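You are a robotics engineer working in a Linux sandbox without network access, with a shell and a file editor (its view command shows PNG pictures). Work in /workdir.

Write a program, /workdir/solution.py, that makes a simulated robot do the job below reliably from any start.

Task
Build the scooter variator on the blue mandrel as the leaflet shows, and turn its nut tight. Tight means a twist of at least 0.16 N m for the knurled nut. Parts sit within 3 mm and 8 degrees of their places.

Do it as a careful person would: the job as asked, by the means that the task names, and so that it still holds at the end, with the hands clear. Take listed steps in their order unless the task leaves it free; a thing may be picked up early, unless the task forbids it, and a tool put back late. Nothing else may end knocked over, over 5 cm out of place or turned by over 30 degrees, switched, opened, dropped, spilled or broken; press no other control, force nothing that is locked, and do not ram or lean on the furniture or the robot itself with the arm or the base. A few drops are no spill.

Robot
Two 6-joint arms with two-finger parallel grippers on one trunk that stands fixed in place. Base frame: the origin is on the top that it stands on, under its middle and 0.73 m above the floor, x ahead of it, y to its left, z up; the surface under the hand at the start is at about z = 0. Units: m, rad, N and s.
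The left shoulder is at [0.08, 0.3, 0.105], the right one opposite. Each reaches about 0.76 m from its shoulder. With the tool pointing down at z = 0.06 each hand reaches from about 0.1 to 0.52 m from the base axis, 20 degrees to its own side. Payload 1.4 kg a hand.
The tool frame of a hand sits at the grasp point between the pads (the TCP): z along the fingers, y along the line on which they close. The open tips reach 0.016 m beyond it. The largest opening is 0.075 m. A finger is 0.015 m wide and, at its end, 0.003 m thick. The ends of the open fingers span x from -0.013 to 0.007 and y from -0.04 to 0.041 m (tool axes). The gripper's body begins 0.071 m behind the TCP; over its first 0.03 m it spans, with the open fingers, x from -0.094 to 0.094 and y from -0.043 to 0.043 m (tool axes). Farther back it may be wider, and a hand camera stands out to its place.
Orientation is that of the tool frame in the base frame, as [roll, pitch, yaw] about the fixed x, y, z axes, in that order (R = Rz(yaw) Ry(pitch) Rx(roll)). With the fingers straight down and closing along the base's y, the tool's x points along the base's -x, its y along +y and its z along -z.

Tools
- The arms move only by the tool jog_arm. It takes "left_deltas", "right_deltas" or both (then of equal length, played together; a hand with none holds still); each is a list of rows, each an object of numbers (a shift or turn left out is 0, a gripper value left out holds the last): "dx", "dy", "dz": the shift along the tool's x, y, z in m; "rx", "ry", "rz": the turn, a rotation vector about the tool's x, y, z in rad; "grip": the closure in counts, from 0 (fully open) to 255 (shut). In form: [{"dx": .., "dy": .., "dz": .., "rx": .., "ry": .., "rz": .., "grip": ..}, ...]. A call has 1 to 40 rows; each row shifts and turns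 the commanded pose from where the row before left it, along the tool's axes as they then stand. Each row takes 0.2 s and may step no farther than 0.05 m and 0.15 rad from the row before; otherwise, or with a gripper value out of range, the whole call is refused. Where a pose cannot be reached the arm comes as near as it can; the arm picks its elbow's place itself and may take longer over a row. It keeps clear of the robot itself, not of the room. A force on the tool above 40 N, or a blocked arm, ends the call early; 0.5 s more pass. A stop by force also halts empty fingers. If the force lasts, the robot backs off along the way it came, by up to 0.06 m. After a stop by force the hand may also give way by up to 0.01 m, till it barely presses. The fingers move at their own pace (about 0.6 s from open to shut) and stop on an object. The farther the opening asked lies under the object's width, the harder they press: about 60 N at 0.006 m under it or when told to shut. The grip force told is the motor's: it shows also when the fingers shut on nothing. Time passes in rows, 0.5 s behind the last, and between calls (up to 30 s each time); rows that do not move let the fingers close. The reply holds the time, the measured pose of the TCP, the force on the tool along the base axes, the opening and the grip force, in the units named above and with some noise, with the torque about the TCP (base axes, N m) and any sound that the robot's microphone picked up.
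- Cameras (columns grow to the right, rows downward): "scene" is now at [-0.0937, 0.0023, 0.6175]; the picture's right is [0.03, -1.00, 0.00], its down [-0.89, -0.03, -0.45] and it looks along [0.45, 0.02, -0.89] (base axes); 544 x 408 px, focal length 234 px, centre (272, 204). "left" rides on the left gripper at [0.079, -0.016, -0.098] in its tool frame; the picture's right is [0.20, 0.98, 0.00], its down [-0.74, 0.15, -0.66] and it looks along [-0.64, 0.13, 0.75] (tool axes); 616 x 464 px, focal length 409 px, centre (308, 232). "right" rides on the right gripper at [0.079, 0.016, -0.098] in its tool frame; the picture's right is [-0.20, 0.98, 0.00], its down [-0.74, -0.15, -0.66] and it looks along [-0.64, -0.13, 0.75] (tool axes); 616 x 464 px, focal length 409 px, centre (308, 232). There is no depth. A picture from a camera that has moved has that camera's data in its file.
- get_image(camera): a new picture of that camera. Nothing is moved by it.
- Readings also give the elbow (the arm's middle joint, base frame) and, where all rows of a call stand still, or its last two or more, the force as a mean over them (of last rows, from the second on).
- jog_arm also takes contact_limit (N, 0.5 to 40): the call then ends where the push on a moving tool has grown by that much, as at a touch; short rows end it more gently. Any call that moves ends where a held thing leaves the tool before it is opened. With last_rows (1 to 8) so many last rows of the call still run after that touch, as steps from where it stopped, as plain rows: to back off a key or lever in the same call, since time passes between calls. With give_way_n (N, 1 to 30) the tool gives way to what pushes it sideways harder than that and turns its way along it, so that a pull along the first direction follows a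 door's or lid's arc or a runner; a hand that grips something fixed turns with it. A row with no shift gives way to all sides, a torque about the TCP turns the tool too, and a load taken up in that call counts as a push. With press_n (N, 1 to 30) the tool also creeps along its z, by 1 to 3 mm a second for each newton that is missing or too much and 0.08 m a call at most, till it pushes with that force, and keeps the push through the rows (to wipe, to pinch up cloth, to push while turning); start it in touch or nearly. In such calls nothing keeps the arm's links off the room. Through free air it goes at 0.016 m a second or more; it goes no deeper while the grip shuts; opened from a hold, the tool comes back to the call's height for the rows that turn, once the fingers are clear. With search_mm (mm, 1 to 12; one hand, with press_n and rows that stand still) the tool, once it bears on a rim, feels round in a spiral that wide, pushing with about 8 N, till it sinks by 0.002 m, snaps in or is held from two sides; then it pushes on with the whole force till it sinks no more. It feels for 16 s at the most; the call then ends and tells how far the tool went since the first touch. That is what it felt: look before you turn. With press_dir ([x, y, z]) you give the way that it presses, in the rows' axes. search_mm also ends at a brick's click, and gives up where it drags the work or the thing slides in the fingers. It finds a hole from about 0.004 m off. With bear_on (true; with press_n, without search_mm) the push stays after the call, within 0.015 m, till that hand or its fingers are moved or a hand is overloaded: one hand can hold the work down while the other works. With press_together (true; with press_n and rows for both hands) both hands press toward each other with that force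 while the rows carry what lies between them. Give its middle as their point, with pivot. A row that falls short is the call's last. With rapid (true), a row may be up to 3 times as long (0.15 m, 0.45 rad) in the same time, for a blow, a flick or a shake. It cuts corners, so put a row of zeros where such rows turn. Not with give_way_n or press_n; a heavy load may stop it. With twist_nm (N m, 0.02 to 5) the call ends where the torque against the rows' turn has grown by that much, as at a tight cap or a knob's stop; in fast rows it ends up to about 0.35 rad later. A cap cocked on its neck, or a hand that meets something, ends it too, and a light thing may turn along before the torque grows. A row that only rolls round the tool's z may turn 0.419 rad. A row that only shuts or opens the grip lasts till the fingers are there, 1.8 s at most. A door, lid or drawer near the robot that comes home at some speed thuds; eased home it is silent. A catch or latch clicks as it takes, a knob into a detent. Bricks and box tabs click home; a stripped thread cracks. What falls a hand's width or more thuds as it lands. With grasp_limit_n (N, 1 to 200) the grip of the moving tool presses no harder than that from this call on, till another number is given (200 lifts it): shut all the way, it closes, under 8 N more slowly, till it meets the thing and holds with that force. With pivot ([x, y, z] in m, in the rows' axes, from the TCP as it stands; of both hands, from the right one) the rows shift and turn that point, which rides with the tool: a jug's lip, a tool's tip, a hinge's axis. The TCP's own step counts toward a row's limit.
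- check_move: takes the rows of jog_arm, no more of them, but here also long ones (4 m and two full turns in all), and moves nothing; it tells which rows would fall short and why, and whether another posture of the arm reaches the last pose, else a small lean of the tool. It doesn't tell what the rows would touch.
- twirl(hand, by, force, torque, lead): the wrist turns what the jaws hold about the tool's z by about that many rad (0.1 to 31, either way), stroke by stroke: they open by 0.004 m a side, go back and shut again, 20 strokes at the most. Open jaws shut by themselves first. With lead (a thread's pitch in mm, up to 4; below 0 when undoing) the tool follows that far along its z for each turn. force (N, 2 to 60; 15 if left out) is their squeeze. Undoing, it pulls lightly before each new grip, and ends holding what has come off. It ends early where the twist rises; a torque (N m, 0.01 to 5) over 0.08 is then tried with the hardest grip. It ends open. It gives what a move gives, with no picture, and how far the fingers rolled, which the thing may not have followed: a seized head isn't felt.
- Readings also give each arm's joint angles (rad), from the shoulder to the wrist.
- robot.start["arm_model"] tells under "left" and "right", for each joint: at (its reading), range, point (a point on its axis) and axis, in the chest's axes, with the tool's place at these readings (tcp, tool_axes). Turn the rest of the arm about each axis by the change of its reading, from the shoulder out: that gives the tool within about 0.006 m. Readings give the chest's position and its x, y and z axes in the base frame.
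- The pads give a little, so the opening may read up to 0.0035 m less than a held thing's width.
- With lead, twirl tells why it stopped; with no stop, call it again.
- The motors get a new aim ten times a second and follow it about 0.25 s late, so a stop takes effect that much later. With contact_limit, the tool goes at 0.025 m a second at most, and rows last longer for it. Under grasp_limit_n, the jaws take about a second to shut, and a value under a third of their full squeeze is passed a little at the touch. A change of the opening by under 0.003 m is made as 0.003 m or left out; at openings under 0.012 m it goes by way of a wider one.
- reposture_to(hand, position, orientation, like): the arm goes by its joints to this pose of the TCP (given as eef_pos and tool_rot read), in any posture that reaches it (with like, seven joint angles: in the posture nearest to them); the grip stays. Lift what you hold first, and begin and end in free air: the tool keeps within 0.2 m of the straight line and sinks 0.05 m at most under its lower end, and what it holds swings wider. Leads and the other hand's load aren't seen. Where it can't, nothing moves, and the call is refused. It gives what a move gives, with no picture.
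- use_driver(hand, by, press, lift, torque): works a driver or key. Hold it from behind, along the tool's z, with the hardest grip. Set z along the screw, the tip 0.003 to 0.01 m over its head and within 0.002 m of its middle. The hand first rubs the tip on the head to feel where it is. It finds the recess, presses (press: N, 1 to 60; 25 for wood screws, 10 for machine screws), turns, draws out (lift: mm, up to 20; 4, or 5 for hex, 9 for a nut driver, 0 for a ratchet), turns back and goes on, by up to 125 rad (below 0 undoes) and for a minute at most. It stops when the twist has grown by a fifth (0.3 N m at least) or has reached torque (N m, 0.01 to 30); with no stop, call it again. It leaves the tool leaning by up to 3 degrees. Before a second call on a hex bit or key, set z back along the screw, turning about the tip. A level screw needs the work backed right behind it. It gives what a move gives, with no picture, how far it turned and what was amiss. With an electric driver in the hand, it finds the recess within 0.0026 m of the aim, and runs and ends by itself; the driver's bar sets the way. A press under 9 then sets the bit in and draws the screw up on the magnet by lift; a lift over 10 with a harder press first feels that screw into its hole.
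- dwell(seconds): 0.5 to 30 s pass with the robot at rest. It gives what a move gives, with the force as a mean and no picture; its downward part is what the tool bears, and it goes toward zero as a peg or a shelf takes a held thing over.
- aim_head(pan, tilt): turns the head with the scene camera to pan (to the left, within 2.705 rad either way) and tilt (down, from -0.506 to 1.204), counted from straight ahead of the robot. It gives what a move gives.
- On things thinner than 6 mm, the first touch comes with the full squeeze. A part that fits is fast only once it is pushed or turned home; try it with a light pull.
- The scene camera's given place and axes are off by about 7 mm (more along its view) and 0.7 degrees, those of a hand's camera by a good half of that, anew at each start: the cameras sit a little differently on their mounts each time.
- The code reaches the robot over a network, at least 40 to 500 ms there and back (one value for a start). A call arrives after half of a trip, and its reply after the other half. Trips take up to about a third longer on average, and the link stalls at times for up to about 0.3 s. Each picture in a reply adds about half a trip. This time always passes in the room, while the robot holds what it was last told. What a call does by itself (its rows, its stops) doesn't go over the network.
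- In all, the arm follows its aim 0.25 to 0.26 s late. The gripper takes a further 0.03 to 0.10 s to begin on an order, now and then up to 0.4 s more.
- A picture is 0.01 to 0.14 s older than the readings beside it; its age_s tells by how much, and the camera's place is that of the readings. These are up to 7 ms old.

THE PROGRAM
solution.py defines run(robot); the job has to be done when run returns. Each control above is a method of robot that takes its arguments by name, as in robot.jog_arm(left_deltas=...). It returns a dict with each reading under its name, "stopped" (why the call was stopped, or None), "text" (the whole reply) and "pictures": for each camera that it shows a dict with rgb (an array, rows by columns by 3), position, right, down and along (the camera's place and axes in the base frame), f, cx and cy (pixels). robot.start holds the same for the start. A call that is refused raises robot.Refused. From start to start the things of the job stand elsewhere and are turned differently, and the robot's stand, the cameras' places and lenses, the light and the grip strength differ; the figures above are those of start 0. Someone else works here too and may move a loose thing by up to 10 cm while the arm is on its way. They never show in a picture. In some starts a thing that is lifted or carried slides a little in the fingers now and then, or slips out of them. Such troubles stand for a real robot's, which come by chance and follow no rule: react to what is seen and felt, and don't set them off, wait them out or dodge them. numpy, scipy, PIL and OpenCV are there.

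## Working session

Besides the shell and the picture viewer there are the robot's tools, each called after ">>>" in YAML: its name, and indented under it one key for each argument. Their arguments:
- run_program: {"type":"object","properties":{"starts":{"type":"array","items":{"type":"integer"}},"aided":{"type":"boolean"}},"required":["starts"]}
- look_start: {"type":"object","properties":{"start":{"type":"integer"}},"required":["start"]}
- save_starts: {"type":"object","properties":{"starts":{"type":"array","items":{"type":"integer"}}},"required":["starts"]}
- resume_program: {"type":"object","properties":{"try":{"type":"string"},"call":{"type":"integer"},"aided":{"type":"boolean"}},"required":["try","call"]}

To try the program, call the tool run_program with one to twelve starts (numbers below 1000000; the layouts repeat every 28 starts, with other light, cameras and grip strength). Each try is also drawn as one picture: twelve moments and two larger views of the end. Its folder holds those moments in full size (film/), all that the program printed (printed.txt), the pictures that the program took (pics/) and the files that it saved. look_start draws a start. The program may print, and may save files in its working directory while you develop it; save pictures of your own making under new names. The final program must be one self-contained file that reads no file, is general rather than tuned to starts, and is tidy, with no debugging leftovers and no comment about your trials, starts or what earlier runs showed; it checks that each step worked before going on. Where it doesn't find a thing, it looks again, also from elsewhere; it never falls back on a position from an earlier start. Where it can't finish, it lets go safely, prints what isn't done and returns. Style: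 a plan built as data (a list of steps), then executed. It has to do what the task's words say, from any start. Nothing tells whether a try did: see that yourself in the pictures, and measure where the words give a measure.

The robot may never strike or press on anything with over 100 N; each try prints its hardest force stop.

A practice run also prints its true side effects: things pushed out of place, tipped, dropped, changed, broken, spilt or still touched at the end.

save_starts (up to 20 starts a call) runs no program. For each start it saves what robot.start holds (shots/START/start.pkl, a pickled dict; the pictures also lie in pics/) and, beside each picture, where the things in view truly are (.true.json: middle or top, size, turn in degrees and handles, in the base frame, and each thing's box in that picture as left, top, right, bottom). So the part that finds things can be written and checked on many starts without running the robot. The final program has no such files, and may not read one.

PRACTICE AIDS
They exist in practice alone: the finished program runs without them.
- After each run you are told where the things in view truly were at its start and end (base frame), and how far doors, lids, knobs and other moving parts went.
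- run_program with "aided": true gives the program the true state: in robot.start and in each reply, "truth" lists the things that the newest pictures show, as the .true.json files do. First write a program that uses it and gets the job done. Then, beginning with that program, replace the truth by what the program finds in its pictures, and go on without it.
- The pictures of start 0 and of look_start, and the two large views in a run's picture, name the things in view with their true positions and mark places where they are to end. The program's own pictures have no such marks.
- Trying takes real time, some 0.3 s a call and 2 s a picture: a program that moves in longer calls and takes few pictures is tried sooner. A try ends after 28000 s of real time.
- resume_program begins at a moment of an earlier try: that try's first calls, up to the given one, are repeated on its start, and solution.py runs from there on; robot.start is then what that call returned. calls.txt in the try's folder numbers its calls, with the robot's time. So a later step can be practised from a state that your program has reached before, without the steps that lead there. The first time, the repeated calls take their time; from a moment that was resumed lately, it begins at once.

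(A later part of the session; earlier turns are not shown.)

```bash
cd /workdir && cat src/f_calib.py src/g_fit.py src/h_bench.py
```

```text
# ---------------------------------------------------------------- calibration

class OpenFingers:
    """The edges of the wide open fingers as a hand's camera sees them, in the tool's frame."""

    CORNERS = np.array([(7.4, 18.04, -42), (7.28, 6.29, -13.58), (7.07, 1.66, 13.09), (7.07, -1.14, 13.09),
                        (-6.74, -1.14, 11.75), (-46.45, 0.97, -35)]) + [0, WIDEST / 2 / MM, 0]

    def __init__(self):
        lines = [(a * [1, side, 1], b * [1, side, 1], count) for side in (1, -1)
                 for a, b, count in zip(self.CORNERS, self.CORNERS[1:], (22, 22, 3, 8, 25))]
        self.points = np.concatenate([np.linspace(a, b, count + 4)[2:-2] for a, b, count in lines]) * MM
        self.tangents = np.concatenate([[unit(b - a)] * count for a, b, count in lines])
        self.hull, self.middle, self.radius, self.height = Hull(self.points / MM), TIPS, 0.06, 0.06

    def outline(self, _eye):
        return self.points, self.tangents


def find_fingers(arm, pictures):
    """Corrects the camera's mount so that the open fingers appear where the best of these pictures has them."""
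    fingers, fits = OpenFingers(), []
    for picture in pictures:
        view = View(picture)
        view.camera = arm.given_mount
        poses = [Pose(unit(TIPS - view.camera.p) * depth * MM) for depth in range(-12, 13, 2)]
        fits.append(locate(fingers, poses, [view], 12 * MM, freedom((3, 3, 3), (0.4, 0.4, 0.4)), axes=view.camera.R.T[:2]))
    best = max(fits, key=lambda found: found.score)
    note('fingers', arm.name, round(best.score, 2), (best.pose(TIPS) - TIPS) * 1e3)  #DEV
    if best.score > 0.5:
        arm.mount = arm.rough_mount = best.pose.inv() @ arm.given_mount


def features(view):
    grey = cv2.GaussianBlur(cv2.cvtColor(view.rgb, cv2.COLOR_RGB2GRAY), (0, 0), 0.9)
    keys, marks = cv2.SIFT_create(900, contrastThreshold=0.01).detectAndCompute(
        cv2.createCLAHE(3, (4, 4)).apply(grey), view.clear_pixels())
    if len(keys) < 2:
        return None
    rays = view.rays(np.array([key.pt for key in keys]) - 0.25)
    return rays, np.sqrt(marks / marks.sum(1, keepdims=True)), np.array([key.size for key in keys])


def matched_features(views):
    """Rows of: the two views' numbers, the ray in each of them, the feature's size, and its height if it is known."""
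    found = [(number, seen) for number, seen in enumerate(map(features, views)) if seen]
    rows = []
    for (i, (rays_i, marks_i, size_i)), (j, (rays_j, marks_j, size_j)) in itertools.combinations(found, 2):
        likeness = marks_i @ marks_j.T
        best = likeness.argmax(1)
        second, first = np.partition(likeness, -2, axis=1)[:, -2:].T
        a = np.flatnonzero((likeness.argmax(0)[best] == np.arange(len(best))) & (1 - first < 0.6 * (1 - second)))
        b = best[a]
        rows.append(np.c_[0 * a + i, 0 * a + j, rays_i[a], rays_j[b], np.maximum(size_i[a], size_j[b]), np.nan * a])
    return np.concatenate(rows)


def ray_miss(origin_a, ray_a, origin_b, ray_b, height):
    """The angles by which two rays miss each other and a known height, and whether they meet in front of the cameras."""
    normal, between = np.cross(ray_a, ray_b), origin_b - origin_a
    spread = norm(normal) + 1e-9
    far_a, far_b = ((np.cross(between, ray) * normal).sum(1) / spread ** 2 for ray in (ray_b, ray_a))
    sound = (np.minimum(far_a, far_b) > 0.08) & (np.maximum(far_a, far_b) < 1.3) & (spread > 0.08)
    above = (origin_a[:, 2] + far_a * ray_a[:, 2] + origin_b[:, 2] + far_b * ray_b[:, 2]) / 2 - height
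    misses = np.c_[(between * normal).sum(1) / spread, np.nan_to_num(above) * spread]
    return misses / (np.hypot(far_a, far_b)[:, None] + 1e-9), sound[:, None]


def calibrate(arms, views, matches):
    """Finds the joint offsets and camera mounts under which the rays to common features meet.

    The unknowns are, for each arm, six offsets, the mount's twist and a shift, and for each view the joints' backlash.
    """
    pair, size, height = matches[:, :2].astype(int), matches[:, 8:9], matches[:, 9]
    spread = np.r_[np.tile([4, 6, 6, 60, 40, 40, 0.3, 0.3, 0.3, 6, 6, 6, 2, 2, 2], len(arms)),
                   np.tile([3, 1.5, 1.5, 2.5, 3, 4], len(views))] * 1e-3
    values = np.zeros(len(spread))
    owns = [np.r_[15 * arms.index(view.arm) + np.arange(15), 15 * len(arms) + 6 * k + np.arange(6)]
            for k, view in enumerate(views)]

    def camera(view, own):
        arm = view.arm
        arm.offsets, arm.mount = own[:6], nudge_about(arm.rough_mount, own[6:12], TIPS)
        arm.shift = own[12:15] + arm.nominal(arm.first_joints).p - arm.nominal(arm.first_joints + own[:6]).p
        view.place(arm.pose(view.q + own[15:]))
        return view.camera

    for turn in range(22):
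        if turn % 7 == 0:
            by_unknown = np.zeros((6 * len(views), len(values)))
            for k, (view, own) in enumerate(zip(views, owns)):
                now = camera(view, values[own])
                by_unknown[6 * k:6 * k + 6, own] = np.transpose(
                    [camera(view, values[own] + 1e-5 * step) - now for step in np.eye(21)]) / 1e-5
        cameras = Pose.stack([camera(view, values[own]) for view, own in zip(views, owns)])
        lines = [part for end, rays in ((0, matches[:, 2:5]), (1, matches[:, 5:8]))
                 for part in (cameras.p[pair[:, end]], np.einsum('nij,nj->ni', cameras.R[pair[:, end]], rays))]
        miss, sound = ray_miss(*lines, height)
        by_camera = []
        for k, step in itertools.product(range(4), 1e-6 * np.eye(3)):
            moved = lines[k] + (np.cross(step, lines[k]) if k % 2 else step)
            by_camera.append((ray_miss(*lines[:k], moved, *lines[k + 1:], height)[0] - miss) / 1e-6)
        scale = max(0.0008, 0.05 * 0.7 ** turn) * np.maximum(1, size / 5)
        weight = sound / (1 + (miss / scale / 1.5) ** 2) / scale / 2
        columns = np.repeat(6 * pair[:, :, None] + np.arange(6), 2, axis=0).ravel()
        slopes = coo_matrix(((np.dstack(by_camera) * weight[..., None]).ravel(),
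                             (np.repeat(np.arange(miss.size), 12), columns)), (miss.size, 6 * len(views))).tocsr()
        values -= np.linalg.solve(by_unknown.T @ (slopes.T @ slopes).toarray() @ by_unknown + np.diag(spread ** -2),
                                  by_unknown.T @ (slopes.T @ (miss * weight).ravel()) + values / spread ** 2)
    for view, own in zip(views, owns):
        camera(view, values[own])
    return int((sound & (abs(miss) < 2 * scale)).all(1).sum())
# ---------------------------------------------------------------- fitting shapes to pictures

LEVEL = np.eye(3)[:2]


def freedom(shift, turn, axes=np.eye(3)):
    """How far a pose may be off along (mm) and about (degrees) these axes, as the columns of a matrix of twists."""
    return np.kron(np.eye(2), axes) * np.r_[np.multiply(shift, MM), np.multiply(turn, DEG)]


def nudge_about(pose, twist, pivot):
    return Pose(pivot).nudged(twist) @ pose.shifted(-pivot)


def visible_edges(shape, pose, view, screens, margin=0.7 * MM):
    """The shape's edge points and tangents, in its own frame, that the view shows past the screens (shape, pose)."""
    points, tangents = shape.outline(pose.inv()(view.camera.p))
    seen = view.shows(pose(points), margin)
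    for screen, place in screens:
        seen[seen] = ~screen.hides(place.inv()(pose(points[seen])), place.inv()(view.camera.p))
    seen &= norm(np.cross(tangents, unit(points - pose.inv()(view.camera.p)))) > 0.2
    return points[seen], tangents[seen]


def in_picture(view, pose, points, tangents):
    pixels = view.project(pose(points))
    return pixels, unit((view.project(pose(points + 1e-4 * tangents)) - pixels)[:, ::-1] * [1e3, -1e3])


def screens_before(shape, pose, view, screens):
    """Those of the screens that may hide something of the shape."""
    middle, size = pose(shape.middle), shape.radius + shape.height / 2
    return [(screen, place) for screen, place in screens
            if screen.hull.hides(place.inv()([middle]), place.inv()(view.camera.p), size)[0]]


def search(shape, poses, views, reach, screens=(), axes=LEVEL):
    """Shifts the poses along two axes, within reach, to where their edges fit well; gives these poses, the best first."""
    step = np.clip(reach / 9, 0.6 * MM, max(1.2 * MM, shape.radius / 12))
    line = step * np.arange(-round(reach / step), round(reach / step) + 1)
    shifts = np.array(list(itertools.product(line, line))) @ axes
    sums, counts = np.zeros((len(poses), len(shifts))), np.zeros(len(poses))
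    middle = poses[0](shape.middle)
    for view in views:
        moves = view.project(middle + shifts) - view.project(middle)
        edges = Edges(view, np.concatenate([pose(shape.hull.corners) for pose in poses]), abs(moves).max() + 6)
        field = edges.softened(max(0.5, 0.45 * step * view.f / norm(middle - view.camera.p)))
        near, outlined = screens_before(shape, poses[0], view, screens), None
        for k, pose in enumerate(poses):
            if outlined is None or norm(pose.p - outlined.p) > 5 * MM or (pose.R * outlined.R).sum() < 2.985:
                outlined, (points, tangents) = pose, visible_edges(shape, pose, view, near, min(reach / 2, 2 * MM))
            every = len(points) // 300 + 1
            if len(points):
                pixels, normals = in_picture(view, pose, points[::every], tangents[::every])
                sums[k] += every * edges.sample(field, pixels[:, None] + moves, normals)[0].sum(0)
                counts[k] += len(points)
    scores = sums / (counts + 0.3 * counts.max() + 1)[:, None]
    peaks = scores == ndimage.maximum_filter(scores.reshape(-1, len(line), len(line)), (1, 5, 5)).reshape(scores.shape)
    return [poses[k].shifted(shifts[j]) for k, j in np.argwhere(peaks)[np.argsort(-scores[peaks])[:8]]]


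Fit = namedtuple('Fit', 'pose score count')


def fit(shape, pose, views, free, screens=(), reaches=(4, 3, 2, 2, 1.5, 1.5), guess=None):
    """Moves the pose, as far as it is free, till the shape's edges lie on those in the pictures.

    With several views, each may also be a little off by itself. The guess, if given, is the middle of the freedom.
    """
    pivot, guess = (guess or pose)(shape.middle), guess or pose
    values = np.zeros(6 + 2 * len(views))
    values[:6] = np.linalg.lstsq(free, pose.shifted(-pivot) @ Pose(guess.inv()(pivot)) - Pose(R=guess.R), 1e-6)[0]
    edges = [Edges(view, pose(shape.hull.corners), 20) for view in views]
    near = [screens_before(shape, pose, view, screens) for view in views]
    slack = 1.2 * (len(views) > 1)
    for turn, reach in enumerate(reaches):
        if turn % 3 == 0:
            seen = [visible_edges(shape, pose, view, screens) for view, screens in zip(views, near)]
        matrix, vector, qualities = np.eye(len(values)), -values, []
        for k, (view, (points, tangents)) in enumerate(zip(views, seen)):
            if len(points):
                own = np.r_[:6, 6 + 2 * k, 7 + 2 * k]
                pixels, normals = in_picture(view, pose, points, tangents)
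                miss, quality = edges[k].nearest(pixels + slack * values[own[6:]], normals, reach)
                local = (pose(points) - view.camera.p) @ view.camera.R
                pull = np.c_[normals, -(normals * local[:, :2]).sum(1) / local[:, 2]] * view.f / local[:, 2:]
                pull = pull @ view.camera.R.T
                slopes = np.c_[np.c_[pull, np.cross(pose(points) - pose(shape.middle), pull)] @ free, slack * normals]
                weighted = slopes.T * quality / (1 + (2 * miss / reach) ** 2)
                matrix[np.ix_(own, own)] += weighted @ slopes
                vector[own] += weighted @ miss
                qualities.append(quality)
        values = values + np.linalg.solve(matrix, vector)
        pose = nudge_about(guess, free @ values[:6], pivot)
    qualities = np.concatenate([[], *qualities])
    return Fit(pose, qualities.sum() / (len(qualities) + 10), len(qualities))


def locate(shape, poses, views, reach, free, screens=(), axes=LEVEL, count=4, **options):
    """The best of the fits that begin at the likeliest shifts of these poses."""
    return max((fit(shape, pose, views, free, screens, **options)
                for pose in search(shape, poses, views, reach, screens, axes)[:count]), key=lambda found: found.score)
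# ---------------------------------------------------------------- the bench

def column(foot, top, radius):
    return np.array([[x + centre[0], y + centre[1], centre[2]]
                     for centre in np.linspace(foot, top, int(norm(np.subtract(top, foot)) / 0.012) + 2)
                     for x, y in ring(radius, int(radius / 0.002))])


ROBOT_BODY = np.concatenate([column((0.007, 0, 0.004), (0.007, 0, 0.012), 0.056), column((0.007, 0, 0), (-0.16, 0, 0.6), 0.032),
                   *(column((0.06, y, 0), (0.06, y, 0.14), 0.05) for y in (0.3, -0.3)),
                   *(column((0.06, y - 0.07, 0.004), (0.06, y + 0.07, 0.004), 0.04) for y in (0.3, -0.3))])
LYING = freedom((8, 8, 1), (0, 0, 15))
PLAIN = 0.38


def ring_mean(image, inner, outer):
    distance = norm(np.dstack(np.indices((2 * int(outer) + 1,) * 2)) - int(outer))
    kernel = np.float32((distance >= inner) & (distance <= outer))
    return cv2.filter2D(image, -1, kernel / kernel.sum())


def colour_spots(kind, views, grid):
    """Places where a patch of the kind's size and colour has bare bench round it, the plainest first."""
    height = kind.heights[0] + min(0.8 * kind.shape.height, 25 * MM)
    sums = np.zeros((3, *grid.shape), np.float32)
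    for view in views:
        weight = (1 + ((grid.xy - view.camera.p[:2]) ** 2).sum(-1) / (view.camera.p[2] - height) ** 2) ** -3
        clear = np.float32(view.clear_pixels())
        for total, image in zip(sums, (*view.colours(kind.colour, 'bench'), 1)):
            total += weight * view.from_above(clear * image, grid, height)
    (colour, bare), radius = sums[:2] / (sums[2] + 0.02), kind.shape.radius / grid.cell
    around = 1.2 * radius + 2, 1.2 * radius + 7
    strength = (ring_mean(colour, 0, radius) - 0.5 * ring_mean(colour, *around)) * ring_mean(bare, *around)
    peaks = (strength > 0.06) & (strength == ndimage.maximum_filter(strength, int(1.2 * radius)))
    return grid.xy[peaks][np.argsort(-strength[peaks])]


def best_views(views, shape, pose, count):
    """The steepest and nearest of the views that show the shape."""
    worth = [view.shows(pose(shape.hull.corners)).mean() ** 2 * (view.camera.p - pose.p)[2]
             / norm(view.camera.p - pose.p) ** 2 for view in views]
    return [views[k] for k in np.argsort(worth)[::-1][:count] if worth[k] > 0.3 * max(worth)]


def colour_share(kind, pose, views):
    """How much of what is seen of the part's upper half has the kind's colour."""
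    skin = kind.shape.skin[::len(kind.shape.skin) // 300 + 1]
    skin = skin[pose(skin)[:, 2] > pose.p[2] + 0.4 * min(kind.shape.height, 25 * MM) * pose.R[2, 2]]
    tints = [view.tint_at(pose(skin[~kind.shape.hides(skin, pose.inv()(view.camera.p))])) - view.bench_tint
             for view in views]
    return COLOURS[kind.colour](*np.concatenate(tints).T).sum() / (sum(map(len, tints)) + 5)


class Group:
    """Several shapes that are fitted as one."""

    def __init__(self, members):
        self.members = members
        self.hull = Hull(*(pose(shape.hull.corners) / MM for shape, pose in members))
        self.radius, self.height = norm(self.hull.corners[:, :2]).max(), self.hull.corners[:, 2].max()
        self.middle = 0.8 * self.height * UP

    def outline(self, eye):
        edges = []
        for shape, pose in self.members:
            points, tangents = shape.outline(pose.inv()(eye))
            seen = np.ones(len(points), bool)
            for other, place in self.members:
                if place is not pose:
                    seen[seen] = ~other.hides(place.inv()(pose(points[seen])), place.inv()(eye))
            edges.append((pose(points[seen]), tangents[seen] @ pose.R.T))
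        return map(np.concatenate, zip(*edges))


class Bench:
    """What is known of the bench: the parts and their rests, and points on whatever else stands there."""

    def __init__(self):
        self.parts, self.clutter, self.ground = [], ROBOT_BODY, np.zeros((0, 2))

    def all(self, kind, fitted=None):
        return [part for part in self.parts if part.kind is kind and fitted in (None, part.fitted)]

    def screens(self, *without):
        return [(part.kind.shape, part.pose) for part in self.parts if part not in without and not part.lost]

    def obstacles(self, *without):
        return np.concatenate([self.clutter] + [pose(shape.skin) for shape, pose in self.screens(*without)])

    def examine(self, kind, xy, views, attitudes, reach, ignored=None):
        """Fits a part of this kind near the place; the score tells how well its edges and its colour agree."""
        stances = kind.stances(attitudes, xy, kind.heights)
        views, screens = best_views(views, kind.shape, stances[0], 5), self.screens(ignored)
        if not views:
            return Fit(stances[0], 0.0, 0)
        rough = search(kind.shape, stances, views[:3], reach, screens)
        fits = [fit(kind.shape, pose, views, LYING, screens) for pose in rough[:3]]
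        best = max(fits, key=lambda found: found.score)
        return best._replace(score=best.score * fade(colour_share(kind, best.pose, views), -0.1, 0.35))

    def is_vacant(self, kind, pose, ignored=None):
        return all(norm((pose(kind.shape.middle) - part.middle)[:2]) > 0.7 * (kind.shape.radius + part.kind.shape.radius)
                   for part in self.parts if part is not ignored and part.kind in KIT and kind in KIT)

    def find(self, kind, views, grid, count, attitudes, ignored=None):
        """Fits of the kind on the grid, apart from the parts that are known; the search ends at so many plain ones."""
        spots = [xy for xy in colour_spots(kind, views, grid)
                 if self.is_vacant(kind, kind.resting(attitudes[0], xy), ignored)]
        fits = []
        for xy in spots[:count + 11]:
            fits.append(self.examine(kind, xy, views, attitudes, 4 * MM + kind.shape.radius / 3.5, ignored))
            if len({tuple((found.pose.p / 0.02).round()) for found in fits if found.score > PLAIN}) >= count:
                break
        return [found for found in fits if self.is_vacant(kind, found.pose, ignored)]

    def missing(self):
        return {kind: count - len(self.all(kind)) for kind, count in KIT.items() if count > len(self.all(kind))}

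    def take_stock(self, views, grid, rare=False):
        """Adds the missing parts that the views show, the large ones first."""
        for large in (True, False) if views else ():
            fits = [(found, kind) for kind, count in self.missing().items() if kind.large == large
                    for found in self.find(kind, views, grid, count, kind.usual + kind.rare * rare)]
            for found, kind in sorted(fits, key=lambda pair: -pair[0].score):
                note('stock', kind.name, found.pose.p * 1e3, round(found.score, 2), kind in self.missing() and self.is_vacant(kind, found.pose)) if found.score > .25 else 0  #DEV
                if found.score > PLAIN and kind in self.missing() and self.is_vacant(kind, found.pose):
                    self.parts.append(Part(kind, found.pose))

    def matched_parts(self, views):
        """Matches for the calibration: the rays to the parts' middles, whose heights are known."""
        rows = []
        for part in self.parts:
            shape, screens, rays = part.kind.shape, self.screens(part), []
            pose = part.kind.resting(part.pose.R, part.middle[:2], part.support())
            for view in best_views(views, shape, pose, 9):
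                found = locate(shape, [pose], [view], 8 * MM, freedom((8, 8, 0), (0, 0, 5)), screens, count=2)
                if found.score > 0.45 and view.shows(pose(shape.points)).mean() > 0.7:
                    rays.append((views.index(view), unit(view.camera.inv()(found.pose(shape.middle)))))
            rows += [[i, j, *a, *b, 3, pose(shape.middle)[2]] for (i, a), (j, b) in itertools.combinations(rays, 2)]
        return np.reshape(rows, (-1, 10))

    def review(self, views):
        """Fits anew the loose parts that the views show plainly, and strikes off those that are no longer there."""
        for part in [part for part in self.parts if part.kind in KIT and not part.fitted and not part.aloft]:
            shape, screens = part.kind.shape, self.screens(part)
            plain = [view for view in views if norm(view.camera.p - part.middle) < 0.5 and view.shows(part.pose(shape.points)).mean() > 0.8
                     and not screens_before(shape, part.pose, view, screens)]
            if len(plain) > 1:
                attitudes = part.kind.usual + part.kind.rare * (not part.is_usual())
                found = self.examine(part.kind, part.middle[:2], views, attitudes, 5 * MM, part)
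                note('review', part.kind.name, round(found.score, 2), (found.pose(shape.middle) - part.middle) * 1e3)  #DEV
                if found.score > PLAIN:
                    part.pose = found.pose
                elif found.score < 0.3:
                    self.parts.remove(part)

    def add_rests(self, views, grid):
        racks = [found for found in self.find(RACK, views, grid, 1, RACK.usual) if found.score > 0.3]
        self.parts += [Part(RACK, found.pose) for found in racks[-1:]]
        for kind, rest in ((FIXED_PULLEY, PULLEY_REST), (SHIM, SHIM_REST)):
            for part in self.all(kind):
                if part.support() > 0:
                    stances = rest.stances(rest.usual, part.middle[:2], [0])
                    seen = best_views(views, rest.shape, stances[0], 4)
                    found = locate(rest.shape, stances, seen, 0.6 * MM, freedom((0.3, 0.3, 0), (0, 0, 8)), self.screens())
                    self.parts.append(Part(rest, found.pose))

    def map_clutter(self, views, grid):
        """Finds what else stands there: it is the space through which no view shows the bare bench or a known part."""
        levels = np.arange(5 * MM, 0.3, 7 * MM)
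        free, ground = np.zeros((len(levels), *grid.shape), bool), np.zeros(grid.shape, np.uint8)
        for view in views:
            bare = np.uint8(view.colours('bench')[0] > 0.4)
            ground |= view.from_above(cv2.erode(bare, np.ones((15, 15))) * view.clear_pixels(), grid, 0.0) > 0
            for shape, pose in self.screens():
                corners = pose(shape.points + 4 * MM * unit(shape.points - shape.middle))
                if view.camera.inv()(corners)[:, 2].min() > 0.05:
                    cv2.fillConvexPoly(bare, cv2.convexHull(view.project(corners).astype(np.int32)), 1)
            bare = cv2.morphologyEx(bare, cv2.MORPH_CLOSE, np.ones((5, 5))) * view.clear_pixels()
            _, labels, sizes, _ = cv2.connectedComponentsWithStats(bare)
            bare = bare * np.float32(sizes[labels, -1] > 6000)
            for level, height in zip(free, levels):
                level |= view.from_above(bare, grid, height) * (height < view.camera.p[2] - 0.03) > 0.9
        to_bare = ndimage.distance_transform_edt(~free[0]) * grid.cell
        self.ground = grid.xy[cv2.erode(cv2.morphologyEx(ground, cv2.MORPH_CLOSE, np.ones((9, 9))), np.ones((15, 15))) > 0]
        ground = cv2.erode(cv2.fillConvexPoly(ground, cv2.convexHull(cv2.findNonZero(ground)), 1), np.ones((7, 7)))
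        solid = np.cumprod(~free, 0) & (levels[:, None, None] < 0.07 + 2.7 * to_bare)
        solid &= (ground | (grid.xy[..., 0] > 0.48)) & (grid.xy[..., 0] > 0.11)
        level, i, j = np.nonzero(solid & ~ndimage.binary_erosion(solid, border_value=1))
        self.clutter = np.r_[ROBOT_BODY, np.c_[grid.xy[i, j], levels[level] + 3 * MM]]
```

```bash
cd /workdir && cat src/i_survey.py src/j_plan.py src/k_job.py
```

```text
# ---------------------------------------------------------------- the survey

def unknown_bench(middle):
    """Obstacle points that cover whatever may stand on the bench, for moves before it has been seen."""
    x, y = np.mgrid[-0.1:0.8:0.025, -0.9:0.9:0.025].reshape(2, -1)
    return np.r_[ROBOT_BODY, np.c_[x, y, np.maximum(np.interp(x, (0.45, 0.55), (0.15, 0.3)),
                                                    np.interp(middle - y, (0.38, 0.46), (0.15, 0.24)))]]


def bench_tint(views, middle):
    x, y = np.mgrid[0.12:0.42:0.005, -0.25:0.25:0.005].reshape(2, -1)
    return np.median(np.concatenate([view.tint_at(np.c_[x, y + middle, 0 * x]) for view in views]), 0)


def safe_view(arm, target, options, obstacles):
    """The joint readings for the first safe one of these views (distance, heading, tilt, roll) with a free sight."""
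    around = obstacles[norm((obstacles - target)[:, :2]) > 60 * MM]
    for distance, *angles in options:
        q = arm.viewpoint(target, distance, *np.multiply(angles, DEG))
        if arm.leeway(q) > 0.03 and arm.clearance(q, 0.0, obstacles) > 20 * MM:
            if angles[1] < 46 or distance_to_line(around, target, arm.pose(q)(arm.mount.p)) > 20 * MM:
                return q
    return None


def steep_view(arm, target, roll, obstacles, height=0.35):
    """The steepest safe view of a place on the bench, with the camera rolled to about this side."""
    options = sorted(itertools.product((0.35, 0.42, 0.3), range(-135, 181, 45), range(0, 46, 9), range(-150, 151, 20)),
                     key=lambda option: 200 * abs(option[0] - height) + option[2] + 0.1 * abs(option[3] - roll))
    return safe_view(arm, target, [(high / np.cos(tilt * DEG), heading, tilt, turn)
                                   for high, heading, tilt, turn in options], obstacles)


def close_view(arm, target, tilts, side, obstacles):
    """A close and safe view of a place, at one of these tilts from plumb and from about this side."""
    headings = sorted(range(-100, 101, 20), key=lambda heading: abs(heading - side))
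    options = [(distance, heading, tilt, heading + roll) for some in (headings[:4], headings[4:])
               for tilt, distance, heading, roll in itertools.product(tilts, (0.2, 0.25, 0.3), some, (0, 30, -30, 60, -60))]
    return safe_view(arm, target, options, obstacles)


def bench_targets(arm, middle):
    """Places all over the arm's share of the bench."""
    targets = [np.array([x, y, 0]) for x in (0.08, 0.24, 0.39, 0.53) for y in middle + np.linspace(-0.33, 0.3, 5)]
    return [p for p in targets if 0.12 < norm(p - arm.base) < 0.6 and p[1] * arm.side > -0.16]


def bench_stops(arm, middle, obstacles, shift=(0, 0)):
    """Steep views of the arm's share of the bench; a shift also changes their rolls."""
    return [steep_view(arm, p + [*shift, 0], 100 * (-1) ** k * np.cos(bearing(np.array(shift))), obstacles)
            for k, p in enumerate(bench_targets(arm, middle))]


def survey_stops(arm, middle, obstacles):
    """Steep views of the bench, and slanted ones that bring every joint into play."""
    stops = bench_stops(arm, middle, obstacles)
    if stops:
        heading = bearing(np.mean(bench_targets(arm, middle), 0) - arm.base)
        for radius, lean, swing, tip, roll in ((0.2, 15, 0, 0, 0), (0.3, 30, -20, -25, 10), (0.3, 30, 20, 25, -10),
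                                               (0.33, 55, -15, 10, 75), (0.33, 55, 15, -10, -75), (0.2, 20, 0, 30, 50)):
            q = arm.posture(heading, radius, 0.23, lean * DEG) + np.array([swing, 0, 0, 0, tip, roll]) * DEG
            if arm.leeway(q) > 0.03 and arm.clearance(q, 0.0, obstacles) > 20 * MM:
                stops.append(q)
    return stops


def mandrel_side(pictures):
    """The y of the bluest round patch that the head's pictures show on the bench; None if there is none."""
    views = [View(picture) for picture in pictures]
    for view in views:
        view.bench_tint = bench_tint(views, 0.05)
    spots = colour_spots(MANDREL, views, Grid((0.12, -0.5), (0.4, 1.15), 4 * MM))
    return spots[0][1] if len(spots) else None
# ---------------------------------------------------------------- choosing grips

Hold = namedtuple('Hold', 'cost tool spare part', defaults=(None,))
Plan = namedtuple('Plan', 'cost grip pick place')
Goal = namedtuple('Goal', 'poses lift')
HAND_CORNERS = np.concatenate([hull.corners for hull in HAND])
OPENING, LET_GO = 12 * MM, 6 * MM


def entry(tool, kind):
    """The shift from a grip to where the open fingers are clear of the part."""
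    if kind is FIXED_PULLEY:
        return -unit(tool.R[..., 2] * [1, 1, 0]) * 20 * MM
    return (min(kind.shape.height, 20 * MM) + 12 * MM) * UP


def strain(arm, tools, shifts):
    """How awkward these tool poses, and the same shifted, are for the arm; infinite where it cannot take them."""
    joints = [arm.joints(tools.shifted(shift)) for shift in shifts]
    leeway = np.min([arm.leeway(q) for q in joints], 0)
    cost = 0.4 * fade(leeway, 0.25, 0.0) + 0.04 * abs(joints[0][..., 5]) + 0.1 * abs(joints[0][..., 4] - np.pi / 2)
    for mishap in arm.mishaps:
        cost = cost + 0.3 * (norm(tools.p - mishap.p) < 8 * MM) * ((tools.R * mishap.R).sum((-1, -2)) > 2.93)
    low = tools.p[..., 2] + (tools.R[..., 2, :] @ HAND_CORNERS.T).min(-1) < 3 * MM
    return np.where((leeway > 0.0) & ~low, cost + 0.5 * fade(joints[0][..., 2], 0.9, 0.4), np.inf)


def best_hold(costs, tools, judge, limit):
    """The cheapest of the tool poses, once the judge has added its cost (and any spare height) to each."""
    best = Hold(limit, None, 0.0)
    for k in np.argsort(costs):
        if costs[k] >= best.cost:
            break
        cost, spare = judge(tools[k])
        if costs[k] + cost < best.cost:
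            best = Hold(costs[k] + cost, tools[k], spare)
    return best


def crowding(room):
    return 0.5 * fade(room, 4 * MM, 0.8 * MM) if room > 0.8 * MM else np.inf


def is_roomy(arm, tool, width, obstacles):
    q = arm.joints(tool)
    return arm.leeway(q) > 0 and arm.clearance(q, width + OPENING, obstacles) > 0


def nearby(obstacles, place):
    return obstacles[norm(obstacles[:, :2] - place[:2]) < 0.33]


def plan_place(arm, grip, goal, obstacles, limit=np.inf):
    """How to put the part, held with this grip, at one of the goal's poses; it may be let go a little above."""
    def judge(tool):
        for spare in np.array([0, 1.5, 3, 5, 8, 12, 17, 23]) * MM:
            if spare <= goal.lift / 3:
                room = arm.clearance(arm.joints(tool.raised(spare)), grip.width + LET_GO, obstacles)
                if room > 0.8 * MM:
                    above = (arm.clearance(arm.joints(tool.raised(goal.lift * share)), grip.width + LET_GO, obstacles)
                             for share in (0.35, 0.7, 1))
                    return crowding(min(room, *above)) + spare / 0.02, spare
        return np.inf, 0.0

    tools = goal.poses @ grip.tool
    best = best_hold(strain(arm, tools, (0, goal.lift * UP)), tools, judge, limit)
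    return best._replace(part=best.tool and best.tool @ grip.tool.inv())


def picks(arm, kind, pose, grip):
    """The strains and the tool poses of all the ways to take a part with this grip."""
    tools = pose @ kind.likenesses @ grip.tool
    return strain(arm, tools, (0, entry(tools, kind), 35 * MM * UP)), tools


def plan_pick(arm, kind, pose, grip, obstacles, limit=np.inf):
    """How to take a part with this grip; the part's own skin is among the obstacles."""
    def judge(tool):
        q, outside = arm.joints(tool), arm.joints(tool.shifted(entry(tool, kind)))
        room = arm.clearance(q, grip.width + OPENING, obstacles)
        if room > 0.8 * MM and arm.clearance(q, grip.width + 5 * MM, obstacles) > 0:
            return crowding(min(room, arm.clearance(outside, grip.width + OPENING, obstacles) - 2 * MM)), 0.0
        return np.inf, 0.0

    return best_hold(*picks(arm, kind, pose, grip), judge, limit)


def can_pick(arm, kind, pose, obstacles):
    around = nearby(np.r_[obstacles, pose(kind.shape.skin)], pose.p)
    return any(plan_pick(arm, kind, pose, grip, around).tool for grip in kind.grips)


def plan_move(arm, kind, pose, goal, obstacles, limit=3.0):
    """The best way for this arm to take a part from its pose to the goal; None if there is none."""
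    around_pick = nearby(np.r_[obstacles, pose(kind.shape.skin)], pose.p)
    around_place = nearby(obstacles, goal.poses.p.mean(0))
    places = [strain(arm, goal.poses @ grip.tool, (0, goal.lift * UP)).min() for grip in kind.grips]
    least = [grip.cost + picks(arm, kind, pose, grip)[0].min() + place for grip, place in zip(kind.grips, places)]
    best = Plan(limit, None, None, None)
    for k in np.argsort(least):
        if least[k] >= best.cost - 0.05:
            break
        grip = kind.grips[k]
        pick = plan_pick(arm, kind, pose, grip, around_pick, best.cost - grip.cost - places[k])
        place = pick.tool and plan_place(arm, grip, goal, around_place, best.cost - grip.cost - pick.cost)
        if place and place.tool:
            best = Plan(grip.cost + pick.cost + place.cost, grip, pick, place)
    return best if best.grip else None
# ---------------------------------------------------------------- knowing where things are

SEATS = {FIXED_PULLEY: 0.0333, SHIM: 0.0543, BOSS: 0.0583, SLIDING_PULLEY: 0.0543, RAMP_PLATE: 0.0873, SPACER: 0.1053,
         NUT: 0.1153}
ROLLER_SEAT, SLIDE_SEAT = Pose([0.028, 0.0075, 0.023], SIDEWAYS), Pose([0.036, 0, 0.0325])
FINE = (5, 4, 3, 2, 2, 1.5)


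def lost(part, what):
    """Marks a part as one that has to be found again, and gives the trouble to raise."""
    part.lost, part.fitted = True, False
    return Trouble(f'the {part.kind.name} {what}')


def alike(kind, poses):
    """All the poses that look like these."""
    both = Pose.stack(poses)[:, None] @ kind.likenesses
    return Pose(both.p.reshape(-1, 3), both.R.reshape(-1, 3, 3))


def nearest_alike(kind, poses, pose):
    """The pose that looks like one of these and differs least from the given one."""
    options = alike(kind, poses)
    best = options[np.argmin(30 * norm(options.p - pose.p) - (options.R * pose.R).sum((1, 2)))]
    return best if kind.period else best @ spin(log(best.R.T @ pose.R)[2])


class Watcher:
    """Keeps track of the loose parts, the held part and the stack on the mandrel, by the hands' cameras."""

    def __init__(self, robot):
        self.robot, self.bench = robot, Bench()
        self.arms = self.left, self.right = Arm(robot, 'left'), Arm(robot, 'right')
        self.mandrel = self.surveyed = self.middle = self.grid = None

    def survey(self):
        """Calibrates the arms, finds all the parts and maps the rest of the bench."""
        self.bench, self.mandrel = Bench(), None
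        guess = mandrel_side([self.robot.start['pictures']['scene']])
        for arm in self.arms:
            arm.rise()
            arm.grip(WIDEST)
            find_fingers(arm, [self.robot.start['pictures'][arm.name], arm.picture()])
            arm.grip(0)
            arm.park(unknown_bench(guess or 0.0))
        if cached(self): return  #DEV
        self.middle = mandrel_side([self.robot.start['pictures']['scene'],
                                    self.robot.get_image(camera='scene')['pictures']['scene']]) or 0.2
        self.grid = Grid((-0.05, self.middle - 0.45), (0.72, 0.85), 2 * MM)
        views, self.bench.clutter = [], unknown_bench(self.middle)
        for arm in self.arms:
            own = self.tour(arm, survey_stops(arm, self.middle, self.bench.clutter))
            arm.bench_tint = bench_tint(own, self.middle) if own else None
            for view in own:
                view.bench_tint = arm.bench_tint
            views += own
        dump('survey', (self.arms, views, self.middle))  #DEV
        matches = matched_features(views)
        calibrate(self.arms, views, matches)
        self.bench.take_stock(views, self.grid)
        calibrate(self.arms, views, np.r_[matches, self.bench.matched_parts(views)])
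        self.bench.review(views)
        self.bench.take_stock(views, self.grid, rare=True)
        views += self.look_for_missing()
        self.bench.add_rests(views, self.grid)
        self.bench.map_clutter(views, Grid((-0.1, self.middle - 0.55), (0.8, 1.05), 6 * MM))
        dump('cache', (self.arms, self.bench, self.middle))  #DEV
        self.begin_stack()

    def begin_stack(self):
        self.mandrel, = self.bench.all(MANDREL)
        self.mandrel.pose = self.surveyed = Pose(self.mandrel.pose.p * [1, 1, 0])
        self.mandrel.fitted = True

    def stack(self):
        return [part for part in self.bench.parts if part.fitted]

    def seats(self, kind):
        """The places on the stack that are still free for this kind."""
        if kind in SEATS:
            outward = bearing(self.surveyed.p - self.left.base)
            yaws = {FIXED_PULLEY: (0, 12 * DEG), SLIDING_PULLEY: (outward, outward + np.pi),
                    RAMP_PLATE: [pulley.pose.yaw for pulley in self.bench.all(SLIDING_PULLEY)]}.get(kind, (0,))
            return [self.mandrel.pose @ Pose(SEATS[kind] * UP, rot_z(yaw - self.mandrel.pose.yaw)) for yaw in yaws]
        pulley, = self.bench.all(SLIDING_PULLEY)
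        seats = ([pulley.pose @ spin(angle * DEG) @ ROLLER_SEAT for angle in range(30, 360, 60)] if kind is ROLLER else
                 [pulley.pose @ spin(angle * DEG) @ SLIDE_SEAT for angle in range(0, 360, 120)])
        return [seat for seat in seats
                if all(norm(seat(kind.shape.middle) - part.middle) > 10 * MM for part in self.bench.all(kind, True))]

    def above(self, pose, height):
        return pose.shifted(height * self.mandrel.pose.R[:, 2])

    # ------------------------------------------------ close looks

    def see_part(self, part, view, turns=None):
        """Corrects a loose part's pose from a close picture."""
        kind, shape, screens = part.kind, part.kind.shape, self.bench.screens(part)
        level = part.pose if part.aloft else kind.settled(part.pose).raised(part.support())
        if turns is None:
            round_on_top = kind is FIXED_PULLEY or not kind.period and abs(level.R[2, 2]) > 0.5
            turns = np.array([0] if round_on_top else [0, -1, 1]) * min(10 * DEG, 3 * MM / shape.radius)
        free = freedom((3, 3, 1.2), (0.5, 0.5, 10 * (len(turns) > 1)))
        for reach in (7 * MM, 16 * MM):
            found = locate(shape, [level.turned(turn, part.middle) for turn in turns], [view], reach, free, screens)
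            if found.score > 0.45:
                break
        show('part', view, part, found, screens)  #DEV
        if found.score * fade(colour_share(kind, found.pose, [view]), -0.5, 0.2) < 0.35:
            raise lost(part, 'is not in its place')
        part.pose = found.pose

    def see_fins(self, part):
        """Finds how the fixed pulley is turned; its fins show only from the side."""
        for view in self.tour(self.left, [close_view(self.left, part.middle, (60, 54, 48), 0, self.bench.obstacles())], False):
            self.see_part(part, view, np.arange(-12, 12, 1.5) * DEG)

    def see_hold(self, arm, view, first=False):
        """Corrects the pose of the held part in the hand, where the picture shows enough of it."""
        part, shape, screens = arm.held, arm.held.kind.shape, self.bench.screens(arm.held)
        part.pose = guess = view.tool @ arm.in_hand
        if len(visible_edges(shape, guess, view, screens)[0]) < 0.6 * len(visible_edges(shape, guess, view, ())[0]):
            return
        swings = part.kind.period or abs(arm.in_hand.R[1, 2]) < 0.7
        free = freedom((1.5, 0.3, 1.5), (1.5, 5 * bool(swings), 1.5), view.tool.R)
        found = fit(shape, guess, [view], free, screens, FINE)
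        if first or found.score < 0.8 * part.score:
            poses = [nudge_about(guess, np.r_[0, 0, 0, view.tool.R[:, 1] * turn * DEG], view.tool(TIPS))
                     for turn in ((0, -5, 5, -10, 10, -16, 16, -24, 24) if swings else (0,))]
            other = locate(shape, poses, [view], 7 * MM, free, screens, view.tool.R.T[::2], reaches=FINE)
            found = other if other.score > 1.1 * found.score else found
        show('hold', view, part, found, screens, guess)  #DEV
        if found.score > 0.3:
            part.pose, part.score, arm.in_hand = found.pose, found.score, view.tool.inv() @ found.pose

    def see_stack(self, view, before=None, reaches=(5 * MM, 15 * MM)):
        """Moves the mandrel and all that is on it to where this picture has them; a part may be before them."""
        base, turning = self.mandrel.pose, bool(self.bench.all(SLIDING_PULLEY, True))
        group = Group([(part.kind.shape, base.inv() @ part.pose) for part in self.stack()])
        screens, guess = [(before.kind.shape, before.pose)] if before else [], self.surveyed @ spin(base.yaw)
        for reach in reaches:
            turns = np.arange(-1, 1.1, 0.25 if reach > 5 * MM else 1) * reach / 0.1 if turning else (0,)
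            poses = [(base @ spin(turn)).raised(rise * MM) for turn in turns for rise in (0, -2.5, 2.5)]
            found = locate(group, poses, [view], reach, freedom((2, 2, 1.5), (0.6, 0.6, 3 * turning)), screens, guess=guess)
            if found.score > 0.38:
                break
        show('stack', view, group, found, screens, guess)  #DEV
        if found.score < 0.27:
            raise Trouble('the mandrel is not seen')
        moved = (found.pose(group.middle) - guess(group.middle)) * [1, 1, 0]
        self.surveyed = self.surveyed.shifted(moved * (0.3 if norm(moved) < 5 * MM else 1))
        for part in self.stack() + [before] * (before is not None and before is not view.arm.held):
            part.pose = found.pose @ base.inv() @ part.pose
        if self.bench.all(RAMP_PLATE, True):
            for part in self.bench.all(SLIDING_PULLEY) + self.bench.all(RAMP_PLATE):
                found = fit(part.kind.shape, part.pose, [view], freedom((0.2, 0.2, 0.3), (0, 0, 3), part.pose.R),
                            self.bench.screens(part), (6, 4, 3, 2, 2, 1.5))
                note('  yaw', part.kind.name, round(found.score, 2), (found.pose - part.pose)[5:] / DEG)  #DEV
                part.pose = part.pose @ spin(log(part.pose.R.T @ found.pose.R)[2])

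    def see_seated(self, part, view):
        """Makes sure that the part sits where it was put, and counts it to the stack."""
        kind = part.kind
        if not kind.large:
            part.pose = nearest_alike(kind, self.seats(kind), part.pose)
        part.fitted = kind.large
        self.see_stack(view, None if kind.large else part)
        screens = self.bench.screens(part)
        found = fit(kind.shape, part.pose, [view], freedom((1, 1, 2), (2, 2, 3)), screens, (6, 4, 3, 2, 2, 1.5))
        show('seated', view, part, found, screens)  #DEV
        if found.score < 0.3 or norm(found.pose(kind.shape.middle) - part.middle) > 2.5 * MM:
            raise lost(part, 'is not seen in its seat')
        part.fitted = True

    def see_nut(self, view):
        """How high over its seat the nut is on the shaft."""
        nut, = self.bench.all(NUT)
        nut.fitted = False
        self.see_stack(view, nut)
        seat, screens = self.seats(NUT)[0], self.bench.screens(nut)
        found = locate(NUT.shape, [self.above(seat, height * MM) for height in range(-2, 18, 2)], [view], 0.6 * MM,
                       freedom((0.3, 0.3, 3), (1, 1, 0)), screens)
        show('nut', view, nut, found, screens, seat)  #DEV
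        if found.score < 0.3:
            raise lost(nut, 'is not on the shaft')
        nut.pose, nut.fitted = found.pose, True
        return (found.pose.p - seat.p)[2]

    # ------------------------------------------------ looking again

    def tour(self, arm, stops, park=True):
        """Pictures from those of the stops that the arm gets to."""
        views, stops, obstacles = [], [q for q in stops if q is not None], self.bench.obstacles(arm.held)
        while stops:
            try:
                arm.travel(stops.pop(int(np.argmin([abs(q - arm.q).max() for q in stops]))), obstacles)
                views.append(arm.look())
            except Trouble as trouble:
                print(f'A view is left out: {trouble}.')
        if park:
            arm.park(obstacles)
        return views

    def look_round(self, place):
        """Pictures of the bench round a place, by the hand that is nearer to it."""
        arm = self.right if place[1] < -0.1 and self.right.bench_tint is not None else self.left
        if arm is self.right:
            self.left.park(self.bench.obstacles())
        stops = [steep_view(arm, np.r_[place[:2] + shift, 0], roll, self.bench.obstacles(), 0.3)
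                 for shift, roll in zip(ring(0.05, 3, bearing(place - arm.base)), (0, -100, 100))]
        views = self.tour(arm, stops, arm is self.right)
        self.bench.review(views)
        self.bench.take_stock(views, self.grid, rare=True)

    def look_for_missing(self):
        """Looks all over the bench, from ever new sides, till no part is missing; gives the pictures."""
        views = []
        for shift in ring(0.035, 3):
            if self.bench.missing():
                self.left.park(self.bench.obstacles())
                for arm in self.arms:
                    if arm.bench_tint is not None:
                        views += self.tour(arm, bench_stops(arm, self.middle, self.bench.obstacles(), shift))
                self.bench.review(views)
                self.bench.take_stock(views, self.grid, rare=True)
        if self.bench.missing():
            raise Trouble('not found: ' + ', '.join(kind.name for kind in self.bench.missing()))
        return views

    def stack_views(self):
        """Close pictures of the stack from three sides; their cameras are made to agree on where it stands."""
        target, placed = self.mandrel.pose(0.09 * UP), []
        stops = [close_view(self.left, target, tilts, heading, self.bench.obstacles(self.left.held))
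                 for tilts, heading in (((35, 45, 25), -70), ((10, 20, 30), 0), ((35, 45, 25), 70))]
        for view in self.tour(self.left, stops, False):
            try:
                self.see_stack(view, reaches=(5 * MM, 15 * MM, 40 * MM))
                placed.append((view, self.mandrel.pose))
            except Trouble as trouble:
                print(f'A view is left out: {trouble}.')
        for view, pose in placed:
            view.place(self.mandrel.pose @ pose.inv() @ view.tool)
        return [view for view, _ in placed]

    def find_on_stack(self, part, views):
        """Tells whether a lost part lies in a seat, or is caught above one."""
        kind, screens = part.kind, self.bench.screens(part)
        seats = [seat @ spin(turn) for seat in self.seats(kind)
                 for turn in (np.arange(0, kind.period, 4 * DEG) if kind.large else (0,))]
        top = SHAFT_TOP - SEATS[kind] if kind in SEATS else 16 * MM
        poses = [self.above(seat, height) for seat in seats for height in np.arange(0, top + MM, 2.5 * MM)]
        found = locate(kind.shape, poses, views, 0.6 * MM, freedom((1, 1, 2), (3, 3, 3)), screens, count=6)
        show('again', views[0], part, found, screens)  #DEV
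        if found.score * fade(colour_share(kind, found.pose, views), -0.1, 0.35) < 0.35:
            return False
        seat = nearest_alike(kind, seats, found.pose)
        part.fitted = kind is NUT or norm((found.pose - seat)[:3]) < 2.5 * MM and norm((found.pose - seat)[3:]) < 7 * DEG
        part.pose, part.aloft, part.staged, part.lost = found.pose, True, True, False
        return True
```

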